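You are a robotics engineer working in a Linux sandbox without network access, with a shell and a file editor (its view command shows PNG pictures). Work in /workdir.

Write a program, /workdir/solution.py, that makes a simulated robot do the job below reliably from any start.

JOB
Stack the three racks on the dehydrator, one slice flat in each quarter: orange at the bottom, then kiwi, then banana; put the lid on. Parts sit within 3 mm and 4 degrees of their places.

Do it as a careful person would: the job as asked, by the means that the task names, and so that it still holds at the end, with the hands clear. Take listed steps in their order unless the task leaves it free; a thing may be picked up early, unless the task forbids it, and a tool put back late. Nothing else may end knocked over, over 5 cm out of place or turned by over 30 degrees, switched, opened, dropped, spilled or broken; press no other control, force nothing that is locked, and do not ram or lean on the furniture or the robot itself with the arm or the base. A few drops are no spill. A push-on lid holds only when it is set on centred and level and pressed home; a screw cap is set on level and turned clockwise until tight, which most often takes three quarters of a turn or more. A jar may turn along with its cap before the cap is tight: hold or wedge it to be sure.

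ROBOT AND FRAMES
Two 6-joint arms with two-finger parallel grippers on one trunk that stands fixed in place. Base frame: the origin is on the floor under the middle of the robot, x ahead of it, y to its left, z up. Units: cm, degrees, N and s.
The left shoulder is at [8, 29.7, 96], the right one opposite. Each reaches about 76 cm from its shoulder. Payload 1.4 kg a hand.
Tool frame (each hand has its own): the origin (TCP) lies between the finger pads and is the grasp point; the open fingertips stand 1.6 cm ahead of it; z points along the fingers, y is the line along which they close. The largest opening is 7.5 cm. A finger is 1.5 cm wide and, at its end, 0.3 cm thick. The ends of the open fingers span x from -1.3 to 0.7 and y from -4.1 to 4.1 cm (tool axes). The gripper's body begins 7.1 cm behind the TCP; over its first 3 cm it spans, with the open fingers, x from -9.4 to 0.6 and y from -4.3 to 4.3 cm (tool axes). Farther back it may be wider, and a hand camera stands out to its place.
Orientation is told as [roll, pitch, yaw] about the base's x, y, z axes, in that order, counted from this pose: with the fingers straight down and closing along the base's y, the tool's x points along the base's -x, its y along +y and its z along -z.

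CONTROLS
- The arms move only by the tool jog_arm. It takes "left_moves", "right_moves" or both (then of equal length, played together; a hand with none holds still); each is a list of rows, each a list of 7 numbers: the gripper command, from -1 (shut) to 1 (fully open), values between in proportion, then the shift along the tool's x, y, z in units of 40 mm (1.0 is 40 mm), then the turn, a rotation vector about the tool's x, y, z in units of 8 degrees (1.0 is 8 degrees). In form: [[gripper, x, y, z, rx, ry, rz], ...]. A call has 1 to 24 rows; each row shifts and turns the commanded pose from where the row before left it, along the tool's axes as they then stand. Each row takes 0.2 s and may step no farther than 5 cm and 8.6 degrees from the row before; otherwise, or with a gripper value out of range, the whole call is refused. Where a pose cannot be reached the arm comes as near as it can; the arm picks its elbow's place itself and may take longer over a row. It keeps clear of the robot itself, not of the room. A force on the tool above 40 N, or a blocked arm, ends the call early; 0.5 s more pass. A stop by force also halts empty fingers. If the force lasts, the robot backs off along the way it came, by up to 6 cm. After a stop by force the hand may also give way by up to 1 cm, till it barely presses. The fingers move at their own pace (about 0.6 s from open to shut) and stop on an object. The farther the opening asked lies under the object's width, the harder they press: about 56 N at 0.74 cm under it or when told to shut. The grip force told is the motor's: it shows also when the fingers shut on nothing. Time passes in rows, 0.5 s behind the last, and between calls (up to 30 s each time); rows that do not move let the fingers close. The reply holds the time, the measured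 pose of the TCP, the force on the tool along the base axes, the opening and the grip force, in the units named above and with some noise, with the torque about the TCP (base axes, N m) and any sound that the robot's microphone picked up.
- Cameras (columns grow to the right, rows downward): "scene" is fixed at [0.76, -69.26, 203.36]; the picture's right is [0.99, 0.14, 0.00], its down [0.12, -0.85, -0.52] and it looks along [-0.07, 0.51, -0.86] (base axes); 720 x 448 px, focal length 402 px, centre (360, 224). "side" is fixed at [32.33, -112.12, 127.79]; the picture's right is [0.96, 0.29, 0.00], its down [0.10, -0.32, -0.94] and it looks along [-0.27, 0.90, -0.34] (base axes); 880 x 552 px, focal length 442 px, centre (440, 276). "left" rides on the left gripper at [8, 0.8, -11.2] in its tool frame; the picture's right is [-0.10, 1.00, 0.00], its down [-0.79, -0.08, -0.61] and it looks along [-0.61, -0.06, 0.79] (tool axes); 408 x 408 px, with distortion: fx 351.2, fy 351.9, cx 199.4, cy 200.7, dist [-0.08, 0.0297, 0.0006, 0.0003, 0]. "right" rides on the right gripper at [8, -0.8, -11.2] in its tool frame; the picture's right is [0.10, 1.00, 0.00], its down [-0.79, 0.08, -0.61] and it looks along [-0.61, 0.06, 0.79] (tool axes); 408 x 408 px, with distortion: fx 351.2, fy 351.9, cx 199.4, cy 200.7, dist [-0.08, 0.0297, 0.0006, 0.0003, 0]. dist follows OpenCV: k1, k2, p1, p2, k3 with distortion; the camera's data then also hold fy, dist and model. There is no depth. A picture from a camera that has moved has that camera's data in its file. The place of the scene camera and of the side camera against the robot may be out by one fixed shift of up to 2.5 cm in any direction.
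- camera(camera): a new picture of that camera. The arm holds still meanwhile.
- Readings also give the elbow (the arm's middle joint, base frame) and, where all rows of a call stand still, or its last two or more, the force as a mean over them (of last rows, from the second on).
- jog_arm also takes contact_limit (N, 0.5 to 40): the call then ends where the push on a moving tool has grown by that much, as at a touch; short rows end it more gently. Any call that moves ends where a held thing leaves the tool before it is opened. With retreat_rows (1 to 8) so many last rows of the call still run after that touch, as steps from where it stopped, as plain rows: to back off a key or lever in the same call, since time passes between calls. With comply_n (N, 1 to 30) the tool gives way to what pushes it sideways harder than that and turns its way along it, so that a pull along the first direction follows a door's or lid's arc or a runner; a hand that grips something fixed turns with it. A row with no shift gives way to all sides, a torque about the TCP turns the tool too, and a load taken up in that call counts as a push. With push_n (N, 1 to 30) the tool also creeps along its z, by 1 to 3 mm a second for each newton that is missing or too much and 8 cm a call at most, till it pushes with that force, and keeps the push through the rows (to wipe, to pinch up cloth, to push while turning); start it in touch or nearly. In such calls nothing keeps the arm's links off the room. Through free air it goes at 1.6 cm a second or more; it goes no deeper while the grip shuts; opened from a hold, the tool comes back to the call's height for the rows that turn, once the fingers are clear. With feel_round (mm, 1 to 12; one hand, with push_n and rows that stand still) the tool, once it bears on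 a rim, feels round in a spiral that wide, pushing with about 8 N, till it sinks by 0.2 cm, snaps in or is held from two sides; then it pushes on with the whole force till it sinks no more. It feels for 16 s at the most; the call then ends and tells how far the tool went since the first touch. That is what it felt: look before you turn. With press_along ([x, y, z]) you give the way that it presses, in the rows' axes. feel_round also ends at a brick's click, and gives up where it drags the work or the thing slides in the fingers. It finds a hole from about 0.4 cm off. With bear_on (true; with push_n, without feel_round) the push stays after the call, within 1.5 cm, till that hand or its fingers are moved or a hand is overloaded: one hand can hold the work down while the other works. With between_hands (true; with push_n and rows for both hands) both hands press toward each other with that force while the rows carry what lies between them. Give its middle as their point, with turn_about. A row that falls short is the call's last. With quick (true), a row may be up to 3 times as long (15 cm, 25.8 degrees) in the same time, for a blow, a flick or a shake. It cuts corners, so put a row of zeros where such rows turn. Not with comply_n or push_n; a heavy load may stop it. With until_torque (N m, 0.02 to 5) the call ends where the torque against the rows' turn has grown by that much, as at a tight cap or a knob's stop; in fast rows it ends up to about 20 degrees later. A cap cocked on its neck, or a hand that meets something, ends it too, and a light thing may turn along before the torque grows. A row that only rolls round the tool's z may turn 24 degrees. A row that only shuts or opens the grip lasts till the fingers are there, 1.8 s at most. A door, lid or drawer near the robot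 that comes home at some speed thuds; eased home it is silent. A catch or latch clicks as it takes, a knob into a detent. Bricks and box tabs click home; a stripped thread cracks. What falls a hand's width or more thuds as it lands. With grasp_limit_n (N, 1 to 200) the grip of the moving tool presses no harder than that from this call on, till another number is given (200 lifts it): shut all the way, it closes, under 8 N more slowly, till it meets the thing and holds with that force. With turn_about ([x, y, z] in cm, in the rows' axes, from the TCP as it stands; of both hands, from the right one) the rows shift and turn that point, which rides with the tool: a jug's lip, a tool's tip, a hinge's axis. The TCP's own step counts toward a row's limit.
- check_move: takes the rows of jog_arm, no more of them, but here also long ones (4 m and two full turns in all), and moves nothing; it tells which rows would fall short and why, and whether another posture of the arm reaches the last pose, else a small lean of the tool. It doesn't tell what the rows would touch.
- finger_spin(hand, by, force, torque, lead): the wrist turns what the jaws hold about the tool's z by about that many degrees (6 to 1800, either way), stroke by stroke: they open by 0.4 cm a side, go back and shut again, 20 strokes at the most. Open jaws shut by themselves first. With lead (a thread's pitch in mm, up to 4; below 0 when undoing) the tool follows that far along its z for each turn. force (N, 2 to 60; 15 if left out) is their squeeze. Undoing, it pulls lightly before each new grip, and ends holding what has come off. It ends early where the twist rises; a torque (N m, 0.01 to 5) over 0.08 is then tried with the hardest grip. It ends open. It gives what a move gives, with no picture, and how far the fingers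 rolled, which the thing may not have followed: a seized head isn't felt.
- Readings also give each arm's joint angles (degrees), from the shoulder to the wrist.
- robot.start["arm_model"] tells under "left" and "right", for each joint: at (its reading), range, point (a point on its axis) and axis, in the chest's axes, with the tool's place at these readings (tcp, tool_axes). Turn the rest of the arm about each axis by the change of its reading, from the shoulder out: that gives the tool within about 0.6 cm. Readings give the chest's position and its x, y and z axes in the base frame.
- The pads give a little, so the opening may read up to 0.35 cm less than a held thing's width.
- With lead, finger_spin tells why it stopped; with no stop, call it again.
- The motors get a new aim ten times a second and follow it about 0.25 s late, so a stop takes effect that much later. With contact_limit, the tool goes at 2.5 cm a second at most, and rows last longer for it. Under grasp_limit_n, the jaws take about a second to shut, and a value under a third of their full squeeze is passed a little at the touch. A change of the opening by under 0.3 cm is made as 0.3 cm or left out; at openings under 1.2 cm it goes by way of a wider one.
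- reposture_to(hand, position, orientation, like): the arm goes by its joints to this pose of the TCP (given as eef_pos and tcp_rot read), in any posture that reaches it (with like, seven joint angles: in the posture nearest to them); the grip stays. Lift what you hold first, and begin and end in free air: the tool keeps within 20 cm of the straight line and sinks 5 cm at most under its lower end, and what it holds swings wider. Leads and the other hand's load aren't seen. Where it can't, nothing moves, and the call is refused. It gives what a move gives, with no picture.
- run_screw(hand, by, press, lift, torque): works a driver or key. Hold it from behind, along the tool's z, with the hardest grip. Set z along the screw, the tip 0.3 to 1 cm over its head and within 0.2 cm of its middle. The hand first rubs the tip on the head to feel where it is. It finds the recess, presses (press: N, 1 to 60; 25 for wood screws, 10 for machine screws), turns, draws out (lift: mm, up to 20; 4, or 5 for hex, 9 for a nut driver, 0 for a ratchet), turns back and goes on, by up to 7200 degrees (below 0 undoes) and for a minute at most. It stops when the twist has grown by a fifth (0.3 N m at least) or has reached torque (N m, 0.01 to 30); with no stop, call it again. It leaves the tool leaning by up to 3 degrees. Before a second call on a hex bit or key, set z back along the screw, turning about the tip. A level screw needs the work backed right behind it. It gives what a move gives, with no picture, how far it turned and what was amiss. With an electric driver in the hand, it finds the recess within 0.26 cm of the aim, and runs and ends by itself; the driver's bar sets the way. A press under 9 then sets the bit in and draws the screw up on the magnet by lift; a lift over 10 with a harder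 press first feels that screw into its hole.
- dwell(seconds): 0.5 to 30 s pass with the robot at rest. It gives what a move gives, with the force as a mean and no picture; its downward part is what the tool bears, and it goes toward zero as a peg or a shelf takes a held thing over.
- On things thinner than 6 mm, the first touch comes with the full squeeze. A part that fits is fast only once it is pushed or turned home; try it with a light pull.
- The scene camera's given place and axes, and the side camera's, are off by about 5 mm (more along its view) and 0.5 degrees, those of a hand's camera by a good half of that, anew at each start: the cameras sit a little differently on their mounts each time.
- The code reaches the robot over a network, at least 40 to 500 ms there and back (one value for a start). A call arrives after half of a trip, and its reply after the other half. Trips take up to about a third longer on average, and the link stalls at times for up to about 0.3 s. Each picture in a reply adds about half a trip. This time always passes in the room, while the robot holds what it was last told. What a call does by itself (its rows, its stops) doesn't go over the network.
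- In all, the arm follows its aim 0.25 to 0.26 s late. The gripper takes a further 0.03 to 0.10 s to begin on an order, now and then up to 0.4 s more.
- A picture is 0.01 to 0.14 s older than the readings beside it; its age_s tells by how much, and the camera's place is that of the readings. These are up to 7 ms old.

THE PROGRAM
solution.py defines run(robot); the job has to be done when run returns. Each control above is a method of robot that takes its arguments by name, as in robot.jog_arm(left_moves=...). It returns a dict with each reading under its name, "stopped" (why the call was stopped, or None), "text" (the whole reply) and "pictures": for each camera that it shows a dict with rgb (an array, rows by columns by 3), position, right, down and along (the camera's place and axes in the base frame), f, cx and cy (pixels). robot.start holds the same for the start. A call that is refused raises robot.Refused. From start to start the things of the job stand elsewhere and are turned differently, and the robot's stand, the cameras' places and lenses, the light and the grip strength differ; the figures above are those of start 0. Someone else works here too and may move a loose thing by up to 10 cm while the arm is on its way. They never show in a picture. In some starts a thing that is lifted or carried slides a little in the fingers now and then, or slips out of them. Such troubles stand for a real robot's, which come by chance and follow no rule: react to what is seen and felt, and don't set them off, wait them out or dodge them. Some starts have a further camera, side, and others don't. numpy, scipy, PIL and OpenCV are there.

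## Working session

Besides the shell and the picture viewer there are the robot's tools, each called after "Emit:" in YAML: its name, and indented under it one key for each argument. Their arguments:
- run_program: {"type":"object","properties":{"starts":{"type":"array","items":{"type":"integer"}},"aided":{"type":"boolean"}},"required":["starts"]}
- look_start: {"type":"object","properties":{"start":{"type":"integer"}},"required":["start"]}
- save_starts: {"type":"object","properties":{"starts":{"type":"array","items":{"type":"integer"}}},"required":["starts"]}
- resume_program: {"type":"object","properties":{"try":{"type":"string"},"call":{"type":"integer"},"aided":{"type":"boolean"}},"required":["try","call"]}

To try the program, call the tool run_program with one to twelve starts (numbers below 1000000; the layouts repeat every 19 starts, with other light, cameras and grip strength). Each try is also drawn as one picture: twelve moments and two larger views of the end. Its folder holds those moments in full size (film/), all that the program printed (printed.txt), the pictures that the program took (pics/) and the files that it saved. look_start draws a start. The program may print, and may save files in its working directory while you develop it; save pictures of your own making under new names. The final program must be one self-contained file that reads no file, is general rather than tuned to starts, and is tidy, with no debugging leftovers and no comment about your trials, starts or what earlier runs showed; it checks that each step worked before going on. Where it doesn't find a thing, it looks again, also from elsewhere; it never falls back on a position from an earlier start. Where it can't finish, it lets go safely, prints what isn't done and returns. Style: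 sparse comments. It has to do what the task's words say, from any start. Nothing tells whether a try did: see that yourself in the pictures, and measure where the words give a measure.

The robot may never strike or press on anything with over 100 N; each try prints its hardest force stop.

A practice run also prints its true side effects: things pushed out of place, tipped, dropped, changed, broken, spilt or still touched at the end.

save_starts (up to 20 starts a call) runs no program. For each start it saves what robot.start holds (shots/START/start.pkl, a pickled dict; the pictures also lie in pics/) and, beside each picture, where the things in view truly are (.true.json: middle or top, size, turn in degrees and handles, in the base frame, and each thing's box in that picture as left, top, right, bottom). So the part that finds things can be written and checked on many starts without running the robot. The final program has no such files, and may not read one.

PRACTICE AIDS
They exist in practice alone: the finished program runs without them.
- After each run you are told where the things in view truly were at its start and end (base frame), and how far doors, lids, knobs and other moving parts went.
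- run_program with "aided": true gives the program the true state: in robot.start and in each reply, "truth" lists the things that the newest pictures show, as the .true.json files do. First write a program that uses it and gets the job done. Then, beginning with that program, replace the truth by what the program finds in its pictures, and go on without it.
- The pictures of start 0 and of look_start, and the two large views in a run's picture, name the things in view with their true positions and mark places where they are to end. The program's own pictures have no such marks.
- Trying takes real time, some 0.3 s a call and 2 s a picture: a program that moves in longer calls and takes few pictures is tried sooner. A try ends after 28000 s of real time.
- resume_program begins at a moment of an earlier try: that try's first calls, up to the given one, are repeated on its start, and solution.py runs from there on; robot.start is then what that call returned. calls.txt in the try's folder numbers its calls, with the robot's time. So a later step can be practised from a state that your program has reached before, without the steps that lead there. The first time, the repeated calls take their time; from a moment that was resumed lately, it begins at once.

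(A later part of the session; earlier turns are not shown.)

```bash
cd /workdir && ls && cat mk.sh && wc -l src/*.py && cat src/kin.py src/see.py
```

```text
__pycache__
a1.py
a10.py
a11.py
a12.py
a13.py
a14.py
a2.py
a3.py
a4.py
a5.py
a6.py
a7.py
a8.py
a9.py
b1.py
b10.py
b11.py
b12.py
b13.py
b14.py
b15.py
b16.py
b17.py
b2.py
b3.py
b4.py
b5.py
b6.py
b7.py
b8.py
b9.py
build.sh
c1.py
c2.py
c3.py
c4.py
cal14.pkl
ck.py
d1.py
ed.py
mk.sh
off.py
pics
runs
shots
solution.py
src
src_bak1
src_bak2
start0
tools.py
v
#!/bin/bash
cd /workdir; ./build.sh kin see models parts find arm room table plan job dbg "$@"
   243 src/arm.py
   100 src/dbg.py
    26 src/exp1.py
    46 src/exp2.py
    54 src/exp3.py
    11 src/exp4.py
     9 src/exp5.py
    17 src/exp6.py
    37 src/exp7.py
    49 src/exp8.py
    47 src/exp_common.py
    95 src/find.py
   360 src/job.py
    74 src/job0.py
   158 src/kin.py
    42 src/models.py
   247 src/parts.py
   115 src/plan.py
   120 src/room.py
   177 src/see.py
   290 src/table.py
  2317 total
import collections
import copy
import functools
import itertools
import math

import cv2
import numpy as np
from scipy import ndimage, optimize
from scipy.spatial.transform import Rotation

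UP = np.array([0.0, 0.0, 1.0])
FINGERS_DOWN = np.diag([-1.0, 1.0, -1.0])


# ---------------------------------------------------------------- geometry

def rot(vector):
    return cv2.Rodrigues(np.asarray(vector, float).reshape(3, 1))[0]


def rotvec(matrix):
    return Rotation.from_matrix(matrix).as_rotvec()


def turn(degrees):
    return rot(UP * math.radians(degrees))


def pose(rotation=None, position=(0, 0, 0)):
    out = np.eye(4)
    if rotation is not None:
        out[:3, :3] = rotation
    out[:3, 3] = position
    return out


def inv(frame):
    return pose(frame[:3, :3].T, -frame[:3, :3].T @ frame[:3, 3])


def apply(frame, points):
    return np.asarray(points, float) @ frame[:3, :3].T + frame[:3, 3]


def shifted(frame, by):
    return pose(frame[:3, :3], frame[:3, 3] + np.asarray(by, float))


def wrap(angle, period=360.0):
    return (angle + period / 2) % period - period / 2


def heading(vector):
    return math.degrees(math.atan2(vector[1], vector[0]))


def apart(a, b):
    return math.hypot(a[0] - b[0], a[1] - b[1])


def tilt(frame):
    return math.degrees(math.acos(min(frame[2, 2], 1.0)))


def levelled(frame):
    return pose(turn(heading(frame[:3, 0])), frame[:3, 3])


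def on_ray(eye, point, height):
    """Where the ray from an eye through a point has that height."""
    return eye + (point - eye) * (height - eye[2]) / (point[2] - eye[2])


def tool_pose(position, yaw, lean):
    """Fingers leaning from straight down toward the heading `yaw`, closing level."""
    return pose(turn(yaw) @ rot([0, -math.radians(lean), 0]) @ FINGERS_DOWN, position)


def between(a, b, share):
    spin = rotvec(a[:3, :3].T @ b[:3, :3])
    return pose(a[:3, :3] @ rot(spin * share), a[:3, 3] + share * (b[:3, 3] - a[:3, 3]))


def distance(a, b):
    """Centimetres and degrees between two poses."""
    angle = np.linalg.norm(rotvec(a[:3, :3].T @ b[:3, :3]))
    return float(np.linalg.norm(a[:3, 3] - b[:3, 3])), math.degrees(angle)


class Kinematics:
    """Closed-form model of one arm: a swivel, three parallel joints and a two-axis wrist."""

    JOINTS = [0, 1, 3, 4, 5, 6]

    def __init__(self, model, chest):
        def column(name):
            return np.array([model[name][j] for j in self.JOINTS], float)

        self.at, self.range = column("at"), column("range")
        self.points = apply(chest, column("point"))
        axes = column("axis") @ chest[:3, :3].T
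        self.axes = axes / np.linalg.norm(axes, axis=1, keepdims=True)
        tool = Rotation.from_matrix(np.array(model["tool_axes"]).T).as_matrix()
        self.home = chest @ pose(tool, model["tcp"])
        self.foot = self.points[0]
        self.wrist = apply(inv(self.home), self._wrist_centre())
        self.shoulder_out = np.linalg.norm((self.points[1] - self.foot)[:2])
        self.upper, self.fore = np.linalg.norm(np.diff(self.points[1:4], axis=0), axis=1)
        self.link = np.linalg.norm(self._wrist_centre() - self.points[3])
        self.signs = np.sign([self.axes[0][2], 1, 1, 1, 1, 1])
        self.zero = self._angles(self.home)[0]
        for j in range(1, 6):
            nudged = self._angles(self.forward(self.at + np.eye(6)[j]))[0]
            self.signs[j] = np.sign(wrap(nudged[j] - self.zero[j]))

    def _wrist_centre(self):
        return self.points[4] + self.axes[4] * ((self.points[5] - self.points[4]) @ self.axes[4])

    def frames(self, joints):
        out, frame = [], np.eye(4)
        for point, axis, angle in zip(self.points, self.axes, np.radians(joints - self.at)):
            spin = rot(axis * angle)
            frame = frame @ pose(spin, point - spin @ point)
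            out.append(frame)
        return out

    def forward(self, joints):
        return self.frames(joints)[-1] @ self.home

    def _angles(self, tool):
        centre = apply(tool, self.wrist)
        swivel = heading(centre - self.foot)
        local = turn(-swivel) @ tool[:3, :3]
        along = local[:, 2]
        side = math.asin(np.clip(along[1], -1, 1))
        pitch = math.atan2(along[0], -along[2])
        radial = np.array([math.cos(pitch), 0, math.sin(pitch)])
        roll = math.atan2(radial @ local[:, 1], -radial @ local[:, 0])
        out = np.linalg.norm((centre - self.foot)[:2]) - self.shoulder_out - self.link * math.sin(pitch)
        up = centre[2] - self.points[1][2] + self.link * math.cos(pitch)
        span = math.hypot(out, up)
        cosine = (span ** 2 - self.upper ** 2 - self.fore ** 2) / (2 * self.upper * self.fore)
        bend = math.acos(np.clip(cosine, -1, 1))
        lift = math.atan2(up, out) + math.atan2(self.fore * math.sin(bend), self.upper + self.fore * math.cos(bend))
        angles = [swivel, *np.degrees([lift, bend, pitch - lift + bend, side, roll])]
        return np.array(angles), self.upper + self.fore - span

    def inverse(self, tool):
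        """Joint readings for a pose, and the centimetres of reach left over."""
        angles, slack = self._angles(tool)
        return self.at + self.signs * wrap(angles - self.zero), slack

    def margin(self, tool):
        """How far a pose lies inside the workspace, in centimetres or fifths of degrees."""
        joints, slack = self.inverse(tool)
        room = np.minimum(joints - self.range[:, 0], self.range[:, 1] - joints).min()
        return min(slack, room / 5)


# ---------------------------------------------------------------- pictures

EDGE, LINE, BORDER = 0, 1, 2


class View:
    """A picture with its lens, the camera's pose in the room and the pixels that show the room."""

    def __init__(self, picture, frame, cast=1):
        self.rgb = np.asarray(picture["rgb"], np.float32) / cast
        self.gray = self.rgb.mean(axis=2)
        self.focal = np.array([picture["f"], picture.get("fy", picture["f"])], float)
        self.centre = np.array([picture["cx"], picture["cy"]], float)
        self.dist = np.array(picture.get("dist", np.zeros(5)), float)
        self.frame = frame
        self.free = np.zeros(self.gray.shape, np.uint8)
        self.free[2:-2, 2:-2] = 1

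    def pixels(self, points):
        """Pixels of points given in the camera's axes."""
        flat = np.clip(points[..., :2] / np.maximum(points[..., 2:], 0.1), -3, 3)
        x, y = flat[..., 0], flat[..., 1]
        k1, k2, p1, p2, k3 = self.dist
        r2 = x * x + y * y
        gain = 1 + r2 * (k1 + r2 * (k2 + r2 * k3))
        bent = np.stack([x * gain + 2 * p1 * x * y + p2 * (r2 + 2 * x * x),
                         y * gain + p1 * (r2 + 2 * y * y) + 2 * p2 * x * y], axis=-1)
        return bent * self.focal + self.centre

    def sample(self, image, pixels):
        grid = pixels.reshape(len(pixels), -1, 2).astype(np.float32)
        mode = cv2.INTER_NEAREST if image.dtype == np.uint8 else cv2.INTER_LINEAR
        out = cv2.remap(image, grid[..., 0], grid[..., 1], mode)
        return out.reshape(pixels.shape[:-1] + image.shape[2:])

    def shows(self, points):
        return bool(self.sample(self.free, self.pixels(apply(inv(self.frame), points))[None]).all())

    def colours(self, points):
        """The colours of those points of the room that are in view."""
        spots = self.pixels(apply(inv(self.frame), points))[None]
        return self.sample(self.rgb, spots)[self.sample(self.free, spots) > 0]

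    def hide(self, points, margin=3):
        """Masks the convex hull of points given in the camera's axes."""
        hull = cv2.convexHull(np.round(self.pixels(points)).astype(np.int32))
        self.free = self.free.copy()
        cv2.fillConvexPoly(self.free, hull, 0)
        cv2.polylines(self.free, [hull], True, 0, 2 * margin + 1)

    def hide_slice(self, fruit, frame):
        rims = [circle(fruit.radius + 0.15, z) for z in (0, -fruit.origin)]
        self.hide(apply(inv(self.frame) @ frame, np.vstack(rims)))


def marks(points, across, kind=EDGE, width=0.0, along=None):
    """Rows of point, direction across (to the brighter side), direction along, kind and width."""
    points = np.atleast_2d(points)
    across = np.broadcast_to(across, points.shape)
    along = np.cross(UP, across) if along is None else np.broadcast_to(along, points.shape)
    return np.column_stack([points, across, along, np.full(len(points), kind), np.full(len(points), width)])


def fourfold(rows):
    spins = [turn(90 * k).T for k in range(4)]
    return np.vstack([np.column_stack([rows[:, :3] @ s, rows[:, 3:6] @ s, rows[:, 6:9] @ s, rows[:, 9:]])
                      for s in spins])


def square_marks(half, z, outward, kind=EDGE, span=None, count=14):
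    span = half - 0.5 if span is None else span
    points = [[half, y, z] for y in np.linspace(-span, span, count)]
    return fourfold(marks(points, [outward, 0.0, 0.0], kind))


def circle(radius, z, count=24):
    angles = np.arange(count) * 2 * math.pi / count
    return np.column_stack([radius * np.cos(angles), radius * np.sin(angles), np.full(count, z)])


def trace(view, local, rows, reach, limit=None):
    """Searches across each mark. Gives the normals, the pixels found, their contrast and what was in view."""
    points = rows[:, :3]
    here = view.pixels(apply(local, points))
    along = view.pixels(apply(local, points + 0.1 * rows[:, 6:9])) - here
    along /= np.linalg.norm(along, axis=1, keepdims=True) + 1e-9
    normal = along[:, ::-1] * [1, -1]
    scale = 10 * np.sum(normal * (view.pixels(apply(local, points + 0.1 * rows[:, 3:6])) - here), axis=1)
    normal *= np.where(scale < 0, -1, 1)[:, None]
    scale = np.abs(scale)
    kind = rows[:, 9]
    gap = np.where(kind == LINE, np.maximum(rows[:, 10] * scale, 1.5), 1.0)
    steps = np.arange(-reach - 0.5, reach + 0.6, 0.5)
    offsets = steps[None, :, None] + gap[:, None, None] * np.array([-1, 0, 1])
    spots = here[:, None, None] + offsets[..., None] * normal[:, None, None]
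    shown = view.sample(view.free, spots).all(axis=2)
    before, middle, after = np.moveaxis(sum(view.sample(view.rgb, spots + t * along[:, None, None])
                                            for t in (-0.8, 0, 0.8)) / 3, 2, 0)
    step = (after - before).mean(axis=2)
    dip = (after + before - 2 * middle).mean(axis=2) / 2
    change = np.sqrt(((after - before) ** 2).mean(axis=2))
    level = (after + before).mean(axis=(1, 2)) / 2 + 15
    answer = np.choose(kind.astype(int)[:, None], [step, dip, change]) / level[:, None]
    peaks = np.zeros_like(shown)
    peaks[:, 1:-1] = (answer[:, 1:-1] >= answer[:, :-2]) & (answer[:, 1:-1] > answer[:, 2:])
    if limit is not None:
        peaks &= np.abs(steps) <= np.maximum(limit * scale, 1)[:, None]
    merit = np.where(peaks & shown, answer * np.exp(-0.4 * (steps / reach) ** 2), 0)
    best = np.clip(merit.argmax(axis=1), 1, len(steps) - 2)
    left, top, right = (answer[np.arange(len(rows)), best + k] for k in (-1, 0, 1))
    offset = steps[best] + 0.25 * np.clip((right - left) / np.maximum(2 * top - left - right, 1e-6), -1, 1)
    contrast = np.where(merit.max(axis=1) > 0, top, 0)
    visible = shown[:, len(steps) // 2] & ((kind != LINE) | (rows[:, 10] * scale > 0.9))
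    return normal, here + offset[:, None] * normal, contrast * visible, visible


def nudge(frame, twist):
    return frame @ pose(rot(twist[3:]), twist[:3])


def twist_between(a, b):
    step = inv(a) @ b
    return np.concatenate([step[:3, 3], rotvec(step[:3, :3])])


class Fit:
    """The pose of a thing in a camera's axes, refined on the marks of its model."""

    def __init__(self, view, local, slack_cm=2.0, slack_deg=4.0):
        self.view, self.local, self.guess = view, local, local
        self.prior = np.diag(np.concatenate([np.full(3, slack_cm), np.radians(slack_deg) * np.ones(3)]) ** -2.0)
        self.info = np.zeros((6, 6))
        self.share, self.count = 0.0, 0

    @property
    def eye(self):
        return inv(self.local)[:3, 3]

    @property
    def frame(self):
        return self.view.frame @ self.local

    def turned(self, degrees):
        """The same fit, told for the part turned about its upright."""
        spin = np.kron(np.eye(2), turn(degrees))
        self.local, self.info = self.local @ pose(turn(degrees)), spin.T @ self.info @ spin
        return self

    def turned_toward(self, yaw, period):
        spin = yaw - heading(self.frame[:3, 0])
        return self.turned(spin - wrap(spin, period))

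    def refine(self, rows, reach, limit=None, faint=0.06):
        if not len(rows):
            self.share, self.count = 0.0, 0
            return self
        normal, found, contrast, visible = trace(self.view, self.local, rows, reach, limit)
        keep = contrast > faint
        points, normal, found = rows[keep, :3], normal[keep], found[keep]
        trust = np.minimum(contrast[keep] / (2.5 * faint), 1.0)

        def misfit(local):
            return np.sum(normal * (self.view.pixels(apply(local, points)) - found), axis=1)

        for spread in np.geomspace(max(reach / 2, 0.6), max(reach / 6, 0.5), 5):
            error = misfit(self.local)
            slope = np.column_stack([(misfit(nudge(self.local, d)) - error) / 1e-4 for d in np.eye(6) * 1e-4])
            weight = trust / (1 + (error / spread) ** 2) ** 2
            weight *= min(1.0, 60 / max(weight.sum(), 1)) / spread ** 2
            self.info = slope.T @ (slope * weight[:, None])
            pull = slope.T @ (weight * error) + self.prior @ twist_between(self.guess, self.local)
            self.local = nudge(self.local, -np.linalg.solve(self.info + self.prior, pull))
        self.count = int(np.sum(np.abs(misfit(self.local)) < 0.9))
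        self.share = self.count / max(int(visible.sum()), 1)
        return self
```

```bash
cd /workdir && cat src/models.py src/parts.py
```

```text
# ---------------------------------------------------------------- the hand as its camera sees it

FINGER_BACK = np.array([[0.65, 0, 1.6], [-0.42, 0, 1.6], [-3.8, 0, -3.26]])
FINGER_FRONT = np.array([[0.65, 0.3, 1.6], [0.65, 0.74, -0.95], [0.65, 2.1, -4.1]])


def finger(points, gap, side):
    return (np.asarray(points, float) + [0, gap / 2, 0]) * [1, side, 1]


def finger_marks(gap):
    rows = []
    for side in (-1, 1):
        for outline, outward in ((FINGER_BACK, -side), (FINGER_FRONT, side)):
            corners = finger(outline, gap, side)
            for a, b in zip(corners, corners[1:]):
                rows.append(marks(np.linspace(a, b, 10)[1:-1], [0.0, outward, 0.0], EDGE, along=b - a))
        rows.append(marks(finger([[0.65, y, 1.6] for y in (0.1, 0.15, 0.2)], gap, side), UP, EDGE, along=[0, 1, 0]))
    return np.vstack(rows)


def hide_hand(view, mount, gap, margin=3):
    to_camera = inv(mount)
    for side in (-1, 1):
        tip = [*FINGER_BACK, *FINGER_FRONT[:2]]
        root = [FINGER_BACK[2], [-6, 0, -6.3], *FINGER_FRONT[1:], [0.65, 3.1, -6.3]]
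        for part in (tip, root):
            view.hide(apply(to_camera, finger(part, gap, side)), margin)
    view.hide(apply(to_camera, [[0.65, y, z] for y in (-8, 0, 8) for z in (-6.0, -9.0)]), margin)


def find_mount(pictures, mount, gap):
    """The camera's true place on the hand, from the outline of the fingers."""
    brightest = np.max([picture["rgb"] for picture in pictures], axis=0)
    view = View({**pictures[0], "rgb": brightest}, mount)
    view.rgb = np.minimum(view.rgb, 1.1 * np.percentile(view.gray[:140], 50))
    fit = Fit(view, inv(mount), 0.6, 0.3)
    for reach in (32, 20, 10, 5, 2.5):
        fit.refine(finger_marks(gap), reach)
    return inv(fit.local), fit.share


# ---------------------------------------------------------------- the parts and how each is measured

HALF = 9.0


def block(half_x, half_y, top, x=0.0, y=0.0, radius=0.0, floor=False):
    """An upright solid with a rounded rectangle for its outline. The fingertips may come close to a floor."""
    return [x, y, half_x, half_y, radius, top, floor]


def fence(half_x, half_y, thickness, top):
    t = thickness / 2
    return [solid for s in (-1, 1) for solid in (block(t, half_y, top, x=s * (half_x - t)),
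                                                  block(half_x, t, top, y=s * (half_y - t)))]


def hue(rgb):
    logs = np.log(rgb + 0.01)
    return logs[..., :2] - logs[..., 1:]


def tone(rgb):
    rgb = np.maximum(rgb, 0)
    return np.concatenate([hue(rgb), 0.5 * np.log(rgb[..., 1:2] + 0.01)], axis=-1)


def in_sight(points, eye, walls=None, post=None):
    """Which floor points neither a square wall (half, height) nor a central post (radius, height) hides."""
    flat = points[:, :2]
    run = (eye[:2] - flat) / max(eye[2], 0.1)
    seen = np.ones(len(points), bool)
    if walls:
        seen &= np.abs(flat + run * walls[1]).max(axis=1) < walls[0]
    if post:
        for height in np.linspace(0, post[1], 9):
            seen &= np.linalg.norm(flat + run * height, axis=1) > post[0]
    return seen


class Base:
    """Its origin is the middle of the dark plate."""

    name, origin, top, period, pattern = "dehydrator", 7.33, 1.17, 90, 8.8
    solids = [block(HALF, HALF, 0, floor=True), *fence(HALF, HALF, 0.4, top)]

    @staticmethod
    def shade(x, y):
        return np.where(np.maximum(abs(x), abs(y)) < 7.5, 0.3, 1.0)

    @staticmethod
    def marks(eye, rings):
        rows = [square_marks(7.5, 0, 1)]
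        for k in range(8 if rings else 0):
            rows.append(marks(circle(1.4 + 0.762 * k, 0, 8 + 3 * k), circle(1, 0, 8 + 3 * k), LINE, 0.37))
        rows = np.vstack(rows)
        return rows[in_sight(rows, eye, walls=(8.55, 1.17))]

    @classmethod
    def measure(cls, view, guess):
        fit = Fit(view, inv(view.frame) @ guess, 3, 6)
        for reach in (40, 25, 12, 5, 2.5):
            fit.refine(cls.marks(fit.eye, False), reach, faint=0.3)
        if fit.share < 0.75 or fit.count < 20:
            return None
        for reach in (2, 1.5):
            fit.refine(cls.marks(fit.eye, True), reach, limit=0.3)
        return fit if fit.count > 60 else None

    @staticmethod
    def cast(fit):
        """The colour of white in this picture, judged by the slate-grey plate."""
        plate = np.vstack([circle(radius, 0, 30) for radius in np.arange(0.5, 7, 0.15)])
        colour = fit.view.colours(apply(fit.frame, plate)).mean(axis=0) / [0.975, 1, 1.067]
        return (colour / colour[1]).astype(np.float32)


class Rack:
    """Its origin is the middle of the top of the floor."""

    name, origin, top, period, pattern = "rack", 0.4, 3.6, 90, 6.8
    post, pitch = (1.3, 2.65), 0.7
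    width, clasp, squeeze, spare, hold, claw = 2.6, 1.7, 30, 2.9, 0.6, 1.3
    quarters = np.array([[x, y, 0] for x in (-4.38, 4.38) for y in (-4.38, 4.38)])
    lattice = np.array([[x + 0.5, y + 0.5, 0] for x in range(-11, 11) for y in range(-11, 11)]) * pitch
    solids = [block(HALF, HALF, 0, floor=True), *fence(HALF, HALF, 0.4, top), *fence(HALF, HALF, 0.9, 0.6),
              block(HALF, 0.13, 0.4), block(0.13, HALF, 0.4), block(0, 0, post[1], radius=post[0])]

    @staticmethod
    def shade(x, y):
        return np.where((np.hypot(x, y) < 1.5) | (np.minimum(abs(x), abs(y)) < 0.25), 0.6, 1.0)

    @classmethod
    def holes(cls, eye):
        points = cls.lattice
        seen = in_sight(points, eye, walls=(7.8, 0.7), post=(1.6, 3.0))
        run = (eye[:2] - points[:, :2]) / max(eye[2], 0.1)
        for height in (0, 0.25, 0.5):
            seen &= np.abs(points[:, :2] + run * height).min(axis=1) > 0.33
        return points[seen]

    @staticmethod
    def marks(holes):
        return np.vstack([marks(holes, across, LINE, 0.33) for across in np.eye(3)[:2]])

    @classmethod
    def lock(cls, view, local):
        """Moves a pose on to the lattice of holes where that shows best; its origin then lies in that patch."""
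        steps = np.arange(-56, 57) * cls.pitch / 4
        grid = np.stack(np.broadcast_arrays(steps[:, None], steps, 0.0), axis=-1)
        spots = view.pixels(apply(local, grid))
        logs, shown = np.log(view.sample(view.gray, spots) + 10), view.sample(view.free, spots).astype(np.float32)

        def smooth(image, spread):
            return cv2.GaussianBlur(image.astype(np.float32), (0, 0), spread, borderType=cv2.BORDER_CONSTANT)

        grain = np.clip(logs - smooth(logs * shown, 2) / (smooth(shown, 2) + 1e-3), -0.3, 0.3) * shown
        best = -1, local
        for yaw in range(-9, 10, 3):
            angles = np.moveaxis(grid @ turn(yaw), -1, 0)[:2] * 2 * math.pi / cls.pitch
            waves = np.array([smooth(grain * np.cos(a), 7) + 1j * smooth(grain * np.sin(a), 7) for a in angles])
            strength = abs(waves).min(axis=0)
            i, j = np.unravel_index(strength.argmax(), strength.shape)
            if strength[i, j] > best[0]:
                crossing = np.angle(waves[:, i, j]) + 2 * math.pi * np.round(angles[:, i, j] / (2 * math.pi))
                best = strength[i, j], local @ pose(turn(yaw)) @ pose(None, [*crossing * cls.pitch / (2 * math.pi), 0])
        return best

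    @classmethod
    def centred(cls, view, local):
        """Shifts a pose by whole holes to where the ribs, the hub and the frame show best."""
        shifts = np.array([[x, y, 0] for x in range(-11, 12) for y in range(-11, 12)]) * cls.pitch

        def contrast(dark, beside):
            spots = view.pixels(apply(local, shifts[:, None, None] + np.stack([dark, *beside])))
            shown, gray = view.sample(view.free, spots).all(axis=1), view.sample(view.gray, spots)
            return (np.clip((gray[:, 1:].mean(axis=1) - gray[:, 0]) / (gray.mean(axis=1) + 10), -0.3, 0.3) * shown).sum(axis=1)

        ribs = fourfold(marks([[k * cls.pitch, 0, 0.2] for k in range(3, 12)], [0.0, 1.0, 0.0]))
        score = contrast(ribs[:, :3], [ribs[:, :3] * [1, 1, 0] + side * cls.pitch * ribs[:, 3:6] for side in (-1, 1)])
        ring = circle(1, 0, 36)
        ring[:, 2] = np.where(ring @ inv(local)[:3, 3] < 0, cls.post[1], 0)
        score += contrast(ring, [ring * [radius, radius, 1] for radius in (1.45, 1.6, 1.75, 1.9)])
        edge = square_marks(8.1, 0.6, 1, span=7, count=41)
        score += contrast(edge[:, :3] - edge[:, 3:6] / 4, [edge[:, :3] + edge[:, 3:6] / 4]) / 4
        return score.max(), local @ pose(None, shifts[score.argmax()])

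    @classmethod
    def measure(cls, view, guess):
        strength, local = cls.lock(view, inv(view.frame) @ guess)
        if strength < 0.008:
            return None
        fit = Fit(view, local, 1, 4)
        for radius in (1.8, 2.6, 3.6, 5, 7):
            fit.refine(cls.marks(cls.lattice[np.linalg.norm(cls.lattice, axis=1) < radius]), 5, limit=0.3)
        likeness, local = cls.centred(view, fit.local)
        fit = Fit(view, local, 1, 4)
        for reach in (4, 3, 2):
            fit.refine(cls.marks(cls.holes(fit.eye)), reach, limit=0.3)
        fit.lead = strength, likeness
        return fit if likeness > 8 and fit.share > 0.6 and fit.count > 60 else None


class Lid:
    """Its origin is the middle of the top of the plate."""

    name, origin, top, period, pattern = "lid", 1.45, 0.0, 30, 7.5
    post, inner, outer = (1.46, 2.4), 3.18, 6.65
    width, clasp, squeeze, spare, hold, claw = 2.92, 2.0, 30, 2.6, 0.8, 3.0
    solids = [block(HALF, HALF, 0, floor=True), block(0, 0, post[1], radius=post[0])]

    @classmethod
    def shade(cls, x, y):
        out = np.hypot(x, y)
        aside = out * np.radians(abs(wrap(np.degrees(np.arctan2(y, x)), 30)))
        return np.select([out < 1.5, (out > cls.inner) & (out < cls.outer) & (aside < 0.16)], [0.7, 0.5], 1.0)

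    @classmethod
    def marks(cls, eye):
        rows = []
        for out in circle(1, 0, 12):
            rows.append(marks(np.outer(np.linspace(cls.inner + 0.4, cls.outer - 0.4, 6), out), np.cross(UP, out), LINE, 0.3))
            rows += [marks(out * cls.inner, -out, EDGE), marks(out * cls.outer, out, EDGE)]
        rows = np.vstack(rows)
        return rows[in_sight(rows, eye, post=(1.9, 2.6))]

    @classmethod
    def measure(cls, view, guess):
        fit = Fit(view, inv(view.frame) @ guess, 1.5, 4)
        for reach in (14, 8, 5, 3, 2):
            fit.refine(cls.marks(fit.eye), reach, limit=0.9, faint=0.08)
        if fit.share < 0.7 or fit.count < 30:
            return None

        def outline(degrees):
            bands = np.array([square_marks(half, 0, 1, span=8, count=33)[:, :3] for half in (8.5, 10.2)])
            spots = view.pixels(apply(fit.local @ pose(turn(degrees)), bands))
            inside, outside = tone(view.sample(view.rgb, spots) / 255)
            steps = (outside - inside)[view.sample(view.free, spots).all(axis=0)]
            return np.linalg.norm(steps.sum(axis=0)) / (len(steps) + 10)

        fit.lead = [outline(d) for d in (0, 30, -30)]
        return fit.turned(max((0, 30, -30), key=outline))


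class Tray:
    """Its origin lies on the table under its middle."""

    name, floor = "tray", 0.5

    def __init__(self, half_x, half_y):
        self.half = np.array([half_x, half_y])
        self.solids = [block(half_x, half_y, self.floor, floor=True), *fence(half_x, half_y, 0.9, 1.1)]

    @staticmethod
    def colour(rgb):
        red, green = np.moveaxis(hue(rgb), -1, 0)
        return (red < -0.09) & (green < -0.05)


class Fruit:
    """A kind of slice. Its origin is the middle of the upper face."""

    squeeze, spare = 4.5, 1.1

    def __init__(self, name, radius, thickness, face, clasp, tint, hue, leeway):
        self.name, self.radius, self.origin, self.face = name, radius, thickness, face
        self.width, self.clasp, self.hold = 2 * radius, clasp, 0.5 - thickness
        self.tint, self.hue, self.leeway = np.array(tint, np.float32), np.array(hue), np.array(leeway)
        self.solids = [block(0, 0, 0, radius=radius)]

    def measure(self, view, guess, gap=None):
        """With a gap, the slice is held: squashed along its y, and free to swing about it."""
        tinted = copy.copy(view)
        tinted.rgb = np.maximum(view.rgb @ self.tint, 0)[..., None].repeat(3, axis=2)
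        fit = Fit(tinted, inv(view.frame) @ guess, [1, 1, 0.4], [0.5, 4 if gap else 0.5, 0.5])
        rows = marks(circle(self.face, 0, 40) * [1, (gap or self.width) / self.width, 1], -circle(1, 0, 40))
        for reach, limit in ((14, 0.7), (7, 0.35), (3, 0.2), (2, 0.15)):
            fit.refine(rows, reach, limit=limit, faint=0.04)
        return fit if fit.share > 0.7 and fit.count >= 14 else None


ORANGE = Fruit("orange", 2.75, 1.1, 2.57, 5.22, (0, 1, 0), (0.35, 0.56), (0.10, 0.22))
KIWI = Fruit("kiwi", 2.3, 1.1, 2.19, 4.1, (-0.6, 1.6, -0.8), (-0.22, 0.85), (0.13, 0.42))
BANANA = Fruit("banana", 1.65, 1.3, 1.62, 2.92, (0, 1.4, -0.6), (0.04, 0.19), (0.09, 0.15))
FRUITS = (ORANGE, KIWI, BANANA)
```

```bash
cd /workdir && cat src/find.py src/arm.py
```

```text
# ---------------------------------------------------------------- searching a picture

CELL = 0.25


def blur(image, spread_cm):
    return cv2.GaussianBlur(image, (0, 0), spread_cm / CELL, borderType=cv2.BORDER_CONSTANT)


def correlate(image, kernel):
    return cv2.filter2D(image, -1, kernel.astype(np.float32), borderType=cv2.BORDER_CONSTANT)


def detail(gray, known):
    """Log brightness without the finest grain and the slow shading."""
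    logs = np.log(gray + 0.03) * known
    fine, broad = (blur(logs, spread) / (blur(known, spread) + 1e-3) for spread in (0.28, 1.5))
    return ((fine - broad) * known).astype(np.float32)


class Overhead:
    """A picture redrawn from above, on the level square round a point."""

    def __init__(self, view, centre, half):
        count = 2 * round(half / CELL)
        self.corner = np.asarray(centre, float) - np.array([1, 1, 0]) * (count - 1) * CELL / 2
        steps = (np.arange(2 * count) - 0.5) * CELL / 2
        points = self.corner + np.stack(np.broadcast_arrays(steps[:, None], steps, 0.0), axis=-1)
        pixels = view.pixels(apply(inv(view.frame), points))
        rays = view.frame[:3, 3] - points
        shown = view.sample(view.free, pixels) * (rays[..., 2] > 0.2 * np.linalg.norm(rays, axis=-1))

        def halve(image):
            return cv2.resize(image.astype(np.float32), (count, count), interpolation=cv2.INTER_AREA)

        self.rgb = halve(view.sample(view.rgb, pixels)) / 255
        self.known = (halve(shown) > 0.9).astype(np.float32)

    def peaks(self, score, least, apart):
        tops = (score > least) & (score == ndimage.maximum_filter(score, 2 * round(apart / CELL) + 1))
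        cells = sorted(map(tuple, np.argwhere(tops)), key=lambda cell: -score[cell])
        return [(cell, self.corner + np.array([*cell, 0]) * CELL) for cell in cells]


@functools.lru_cache(maxsize=None)
def templates(kind):
    steps = np.arange(-48, 49) * CELL
    fine = (steps[:, None] + np.array([-1, 0, 1]) * CELL / 3).ravel()
    grid = np.stack(np.broadcast_arrays(fine[:, None], fine, 0.0), axis=-1)
    yaws, shapes, areas = np.arange(0, kind.period, kind.period / 18 if kind.period > 30 else 2.5), [], []
    for yaw in yaws:
        x, y, _ = np.moveaxis(grid @ turn(yaw), -1, 0)
        gray, area = (cv2.resize(image.astype(np.float32), (97, 97), interpolation=cv2.INTER_AREA)
                      for image in (kind.shade(x, y), np.maximum(abs(x), abs(y)) < kind.pattern))
        shapes.append(detail(gray, area))
        areas.append(area)
    return yaws, shapes, np.mean(areas, axis=0), np.mean(np.square(shapes), axis=0)


def spot(kind, view, centre, half, least=0.3):
    """Rough poses of the parts of one kind within `half` of a point at their height, the likeliest first."""
    above = Overhead(view, centre, half + HALF)
    yaws, shapes, area, power = templates(kind)
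    image = detail(above.rgb.mean(axis=2), above.known)
    matches = np.array([correlate(image, shape) for shape in shapes])
    shown = correlate(above.known, power) / power.sum()
    energy = correlate(image ** 2 + 4e-4 * above.known, area)
    score = matches.max(axis=0) / np.sqrt(np.maximum(energy * power.sum(), 1e-3)) * (shown > 0.4)
    return [(score[cell], pose(turn(yaws[matches[:, cell[0], cell[1]].argmax()]), point))
            for cell, point in above.peaks(score, least, 6) if np.abs(point - centre).max() <= half]


def spot_slices(fruit, view, centre, half):
    """Rough middles of discs of a fruit's size and colour that stand out all round, the likeliest first."""
    above = Overhead(view, centre, half + 4)
    steps = np.arange(-16, 17) * CELL
    out, bearing = np.hypot(steps[:, None], steps), np.degrees(np.arctan2(steps, steps[:, None]))

    def mean(mask):
        share = correlate(above.known, mask / mask.sum())
        return correlate(above.rgb * above.known[..., None], mask / mask.sum()) / (share[..., None] + 1e-4), share

    inside, shown = mean(out < 0.9 * fruit.radius)
    face, steps_out = tone(inside), []
    for sector in range(0, 360, 45):
        wedge = abs(wrap(bearing - sector)) < 22.5
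        (near, _), (far, share) = (mean(wedge & (abs(out - fruit.radius - by) < 0.3)) for by in (-0.5, 0.4))
        step = np.linalg.norm(tone(far) - face, axis=-1) - np.linalg.norm(tone(near) - face, axis=-1)
        steps_out.append(np.where(share > 0.5, 0.5 * np.tanh(2 * step), 0.02))
    off = np.linalg.norm((face[..., :2] - fruit.hue) / fruit.leeway, axis=-1)
    score = np.sort(steps_out, axis=0)[1:6].mean(axis=0) * np.clip(1.5 - off, 0, 1) * (shown > 0.7)
    return [(score[cell], pose(None, point)) for cell, point in above.peaks(score, 0.08, fruit.radius)
            if np.abs(point - centre).max() <= half]


# ---------------------------------------------------------------- the arms

class Trouble(Exception):
    """A step did not work out."""


def reading(reply, hand):
    spin = Rotation.from_euler("xyz", reply[f"{hand}_tcp_rot"], degrees=True).as_matrix()
    return pose(spin @ FINGERS_DOWN, reply[f"{hand}_eef_pos"])


def camera_frame(picture):
    axes = np.array([picture["right"], picture["down"], picture["along"]]).T
    return pose(Rotation.from_matrix(axes).as_matrix(), picture["position"])


class Arm:
    """Moves one hand in true poses; `errors` holds what its readings are out by (joints, foot, tool)."""

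    OPEN = 7.5
    SPREAD = np.concatenate([np.radians([1.5, 1.5, 1.5, 3, 3, 3]), [0.7] * 3, np.radians([0.7] * 3),
                             [0.4] * 3, np.radians([1.5] * 3)])

    def __init__(self, robot, hand):
        start = robot.start
        self.robot, self.hand, self.reply = robot, hand, start
        self.kin = Kinematics(start["arm_model"][hand], pose(np.array(start["chest axes"]).T, start["chest position"]))
        self.errors = np.zeros(18)
        self.aim = self.read
        self.lag = np.zeros(6)
        self.opening = self.OPEN
        self.cast = np.ones(3, np.float32)
        self.held = None
        self.mount = inv(self.read) @ camera_frame(start["pictures"][hand])

    @property
    def read(self):
        return reading(self.reply, self.hand)

    @property
    def gap(self):
        return self.reply[f"{self.hand}_finger_gap"]

    @property
    def holds(self):
        return self.reply[f"{self.hand}_grasp_force"] > 0.7

    @property
    def tool(self):
        return self.locate(self.read)[0]

    @property
    def load(self):
        return apply(self.held[1], shell(self.held[0].kind)) if self.held else np.zeros((0, 3))

    def locate(self, read):
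        """The true pose for a reading, and the frames of the links."""
        joints = self.kin.inverse(read)[0]
        foot = pose(None, self.kin.foot)
        root = nudge(foot, self.errors[6:12]) @ inv(foot)
        links = [root @ frame for frame in self.kin.frames(joints + np.degrees(self.errors[:6]))]
        tool = links[-1] @ inv(self.kin.frames(joints)[-1]) @ read
        return nudge(tool, self.errors[12:]), links

    def sway(self, read, frame):
        """The true pose for a reading, and how each error moves a frame that rides on the hand."""
        tool, links = self.locate(read)
        frame = tool @ frame

        def about(centre, axis):
            return [*np.cross(axis, frame[:3, 3] - centre), *axis]

        columns = [about(apply(link, point), link[:3, :3] @ axis)
                   for link, point, axis in zip(links, self.kin.points, self.kin.axes)]
        for centre, axes in ((self.kin.foot, np.eye(3)), (tool[:3, 3], tool[:3, :3].T)):
            columns += [[*axis, 0, 0, 0] for axis in axes] + [about(centre, axis) for axis in axes]
        return frame, np.kron(np.eye(2), frame[:3, :3].T) @ np.array(columns).T

    def reading_for(self, tool, rounds=3):
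        read = tool
        for _ in range(rounds):
            read = read @ inv(self.locate(read)[0]) @ tool
        return read

    def margin(self, tool):
        return self.kin.margin(self.reading_for(tool, 1))

    def send(self, aims, **options):
        """Commands a list of poses, one to a row. Gives the reason if the robot stopped early."""
        for first in range(0, len(aims), 24):
            path = [self.aim, *aims[first:first + 24]]
            steps = [twist_between(a, b) for a, b in zip(path, path[1:])]
            rows = [[2 * self.opening / self.OPEN - 1, *(step[:3] / 4).tolist(), *(np.degrees(step[3:]) / 8).tolist()]
                    for step in steps]
            self.reply = self.robot.jog_arm(**{f"{self.hand}_moves": rows}, **options)
            self.aim = path[-1]
            if self.reply["stopped"]:
                passed = [between(a, b, share) for a, b in zip(path, path[1:]) for share in np.linspace(0, 1, 21)]
                self.aim = min(passed, key=lambda aim: np.dot(distance(aim, self.read), (1, 0.1)))
                return self.reply["stopped"]
        return None

    def move(self, *goals, step=3.0, rest=0, **options):
        """Goes along straight lines through true poses."""
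        aims, last = [], self.aim
        for goal in goals:
            aim = nudge(self.reading_for(goal), self.lag)
            far, angle = distance(last, aim)
            count = max(1, math.ceil(far / step), math.ceil(angle / min(2.4 * step, 7)))
            aims += [between(last, aim, (k + 1) / count) for k in range(count)]
            last = aim
        return self.send(aims + [last] * rest, **options)

    def settle(self, goal, within=0.13, tries=5):
        """Takes up what friction and sag leave between the command and the reading."""
        for attempt in range(tries):
            miss = twist_between(self.tool, goal)
            if max(np.linalg.norm(miss[:3]), 10 * np.linalg.norm(miss[3:])) < within * (1 + attempt / 6):
                break
            self.lag = np.clip(self.lag + 0.7 * miss, -np.repeat([1.5, 0.06], 3), np.repeat([1.5, 0.06], 3))
            if self.move(goal, rest=1):
                raise Trouble(f"the {self.hand} arm was stopped")

    def grip(self, opening, force=None):
        self.opening = opening
        self.send([self.aim] * 3, **({"grasp_limit_n": force} if force else {}))
        return self.gap

    def shoot(self):
        return self.robot.camera(camera=self.hand)["pictures"][self.hand], self.read, self.gap

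    def view(self, picture, read, gap):
        view = View(picture, self.locate(read)[0] @ self.mount, self.cast)
        view.arm, view.read = self, read
        hide_hand(view, self.mount, gap)
        return view

    def look(self):
        return self.view(*self.shoot())


# ---------------------------------------------------------------- calibration from what the hands see

class Place:
    """Where a part rests, level, until it is moved. `height` is that of its origin over the table."""

    def __init__(self, kind, frame, height=None):
        self.kind, self.height = kind, height or getattr(kind, "origin", 0.0)
        self.sighting = self.in_rack = None
        self.put(frame)

    def put(self, frame):
        self.frame = levelled(frame)

    @property
    def centre(self):
        return self.frame[:3, 3]

    @property
    def yaw(self):
        return heading(self.frame[:3, 0])

    @property
    def seen(self):
        """Its pose, tilt included, by the latest picture."""
        if self.sighting is None:
            return self.frame
        arm, read, local = self.sighting
        return arm.locate(read)[0] @ arm.mount @ local

    @property
    def likely(self):
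        """Its pose by the latest picture, with the distance drawn toward that of its known height."""
        seen = self.seen
        if self.sighting is None:
            return seen
        eye = (seen @ inv(self.sighting[2]))[:3, 3]
        return pose(self.frame[:3, :3], on_ray(eye, seen[:3, 3], (seen[2, 3] + self.centre[2]) / 2))


class Calibration:
    """Fits the errors of both arms, the table's height and the parts' places to all sightings."""

    PLAY = math.radians(0.12)

    def __init__(self, arms, table):
        self.arms, self.table = arms, table
        self.sightings, self.places, self.doubt = [], [], None

    def compare(self, place, arm, read, local, blur):
        """What a sighting misses its place by, how that depends on the unknowns, and its noise."""
        frame, sway = arm.sway(read, arm.mount @ local)
        own = 18 * len(self.arms)
        slope = np.zeros((6, own + 1 + 3 * len(self.places)))
        slope[:, 18 * self.arms.index(arm):][:, :18] = sway
        slope[2, own] = -1
        slope[[0, 1, 5], own + 1 + 3 * self.places.index(place) + np.arange(3)] = -1
        return twist_between(place.frame, frame), slope, blur + self.PLAY ** 2 * sway[:, :6] @ sway[:, :6].T

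    def add(self, place, fit):
        sighting = (place, fit.view.arm, fit.view.read, fit.local, np.linalg.inv(fit.info + fit.prior))
        if place in self.places:
            miss, slope, noise = self.compare(*sighting)
            level = np.ix_([0, 1, 5], [0, 1, 5])
            doubt = (slope @ self.doubt @ slope.T + noise)[level] + np.diag([0.05, 0.05, 0.003]) ** 2
            if miss[[0, 1, 5]] @ np.linalg.solve(doubt, miss[[0, 1, 5]]) > 25:
                note("moved", place.kind.name, miss)
                self.release(place)
        if place not in self.places:
            place.put(fit.frame)
            self.places.append(place)
        self.sightings.append(sighting)
        self.solve()

    def release(self, place):
        """Keeps the sightings of a part that leaves its place."""
        if place in self.places:
            former = self.places[self.places.index(place)] = Place(place.kind, place.frame, place.height)
            self.sightings = [(former if seen is place else seen, *rest) for seen, *rest in self.sightings]

    def solve(self):
        own = 18 * len(self.arms)
        stiffness = np.concatenate([Arm.SPREAD] * len(self.arms) + [np.full(1 + 3 * len(self.places), 20.0)]) ** -2.0
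        for leniency in (400, 25, 25):
            normal, pull = np.diag(stiffness), np.zeros(len(stiffness))
            pull[:own] = stiffness[:own] * np.concatenate([arm.errors for arm in self.arms])
            for place in self.places:
                place.frame[2, 3] = self.table + place.height
            for sighting in self.sightings:
                miss, slope, noise = self.compare(*sighting)
                weight = np.linalg.inv(noise)
                weight /= 1 + miss @ weight @ miss / leniency
                normal += slope.T @ weight @ slope
                pull += slope.T @ weight @ miss
            self.doubt = np.linalg.inv(normal)
            step = -self.doubt @ pull
            for arm, change in zip(self.arms, step[:own].reshape(-1, 18)):
                arm.errors = arm.errors + change
            self.table += step[own]
            for place, (x, y, yaw) in zip(self.places, step[own + 1:].reshape(-1, 3)):
                place.frame = nudge(place.frame, np.array([x, y, step[own], 0, 0, yaw]))
```

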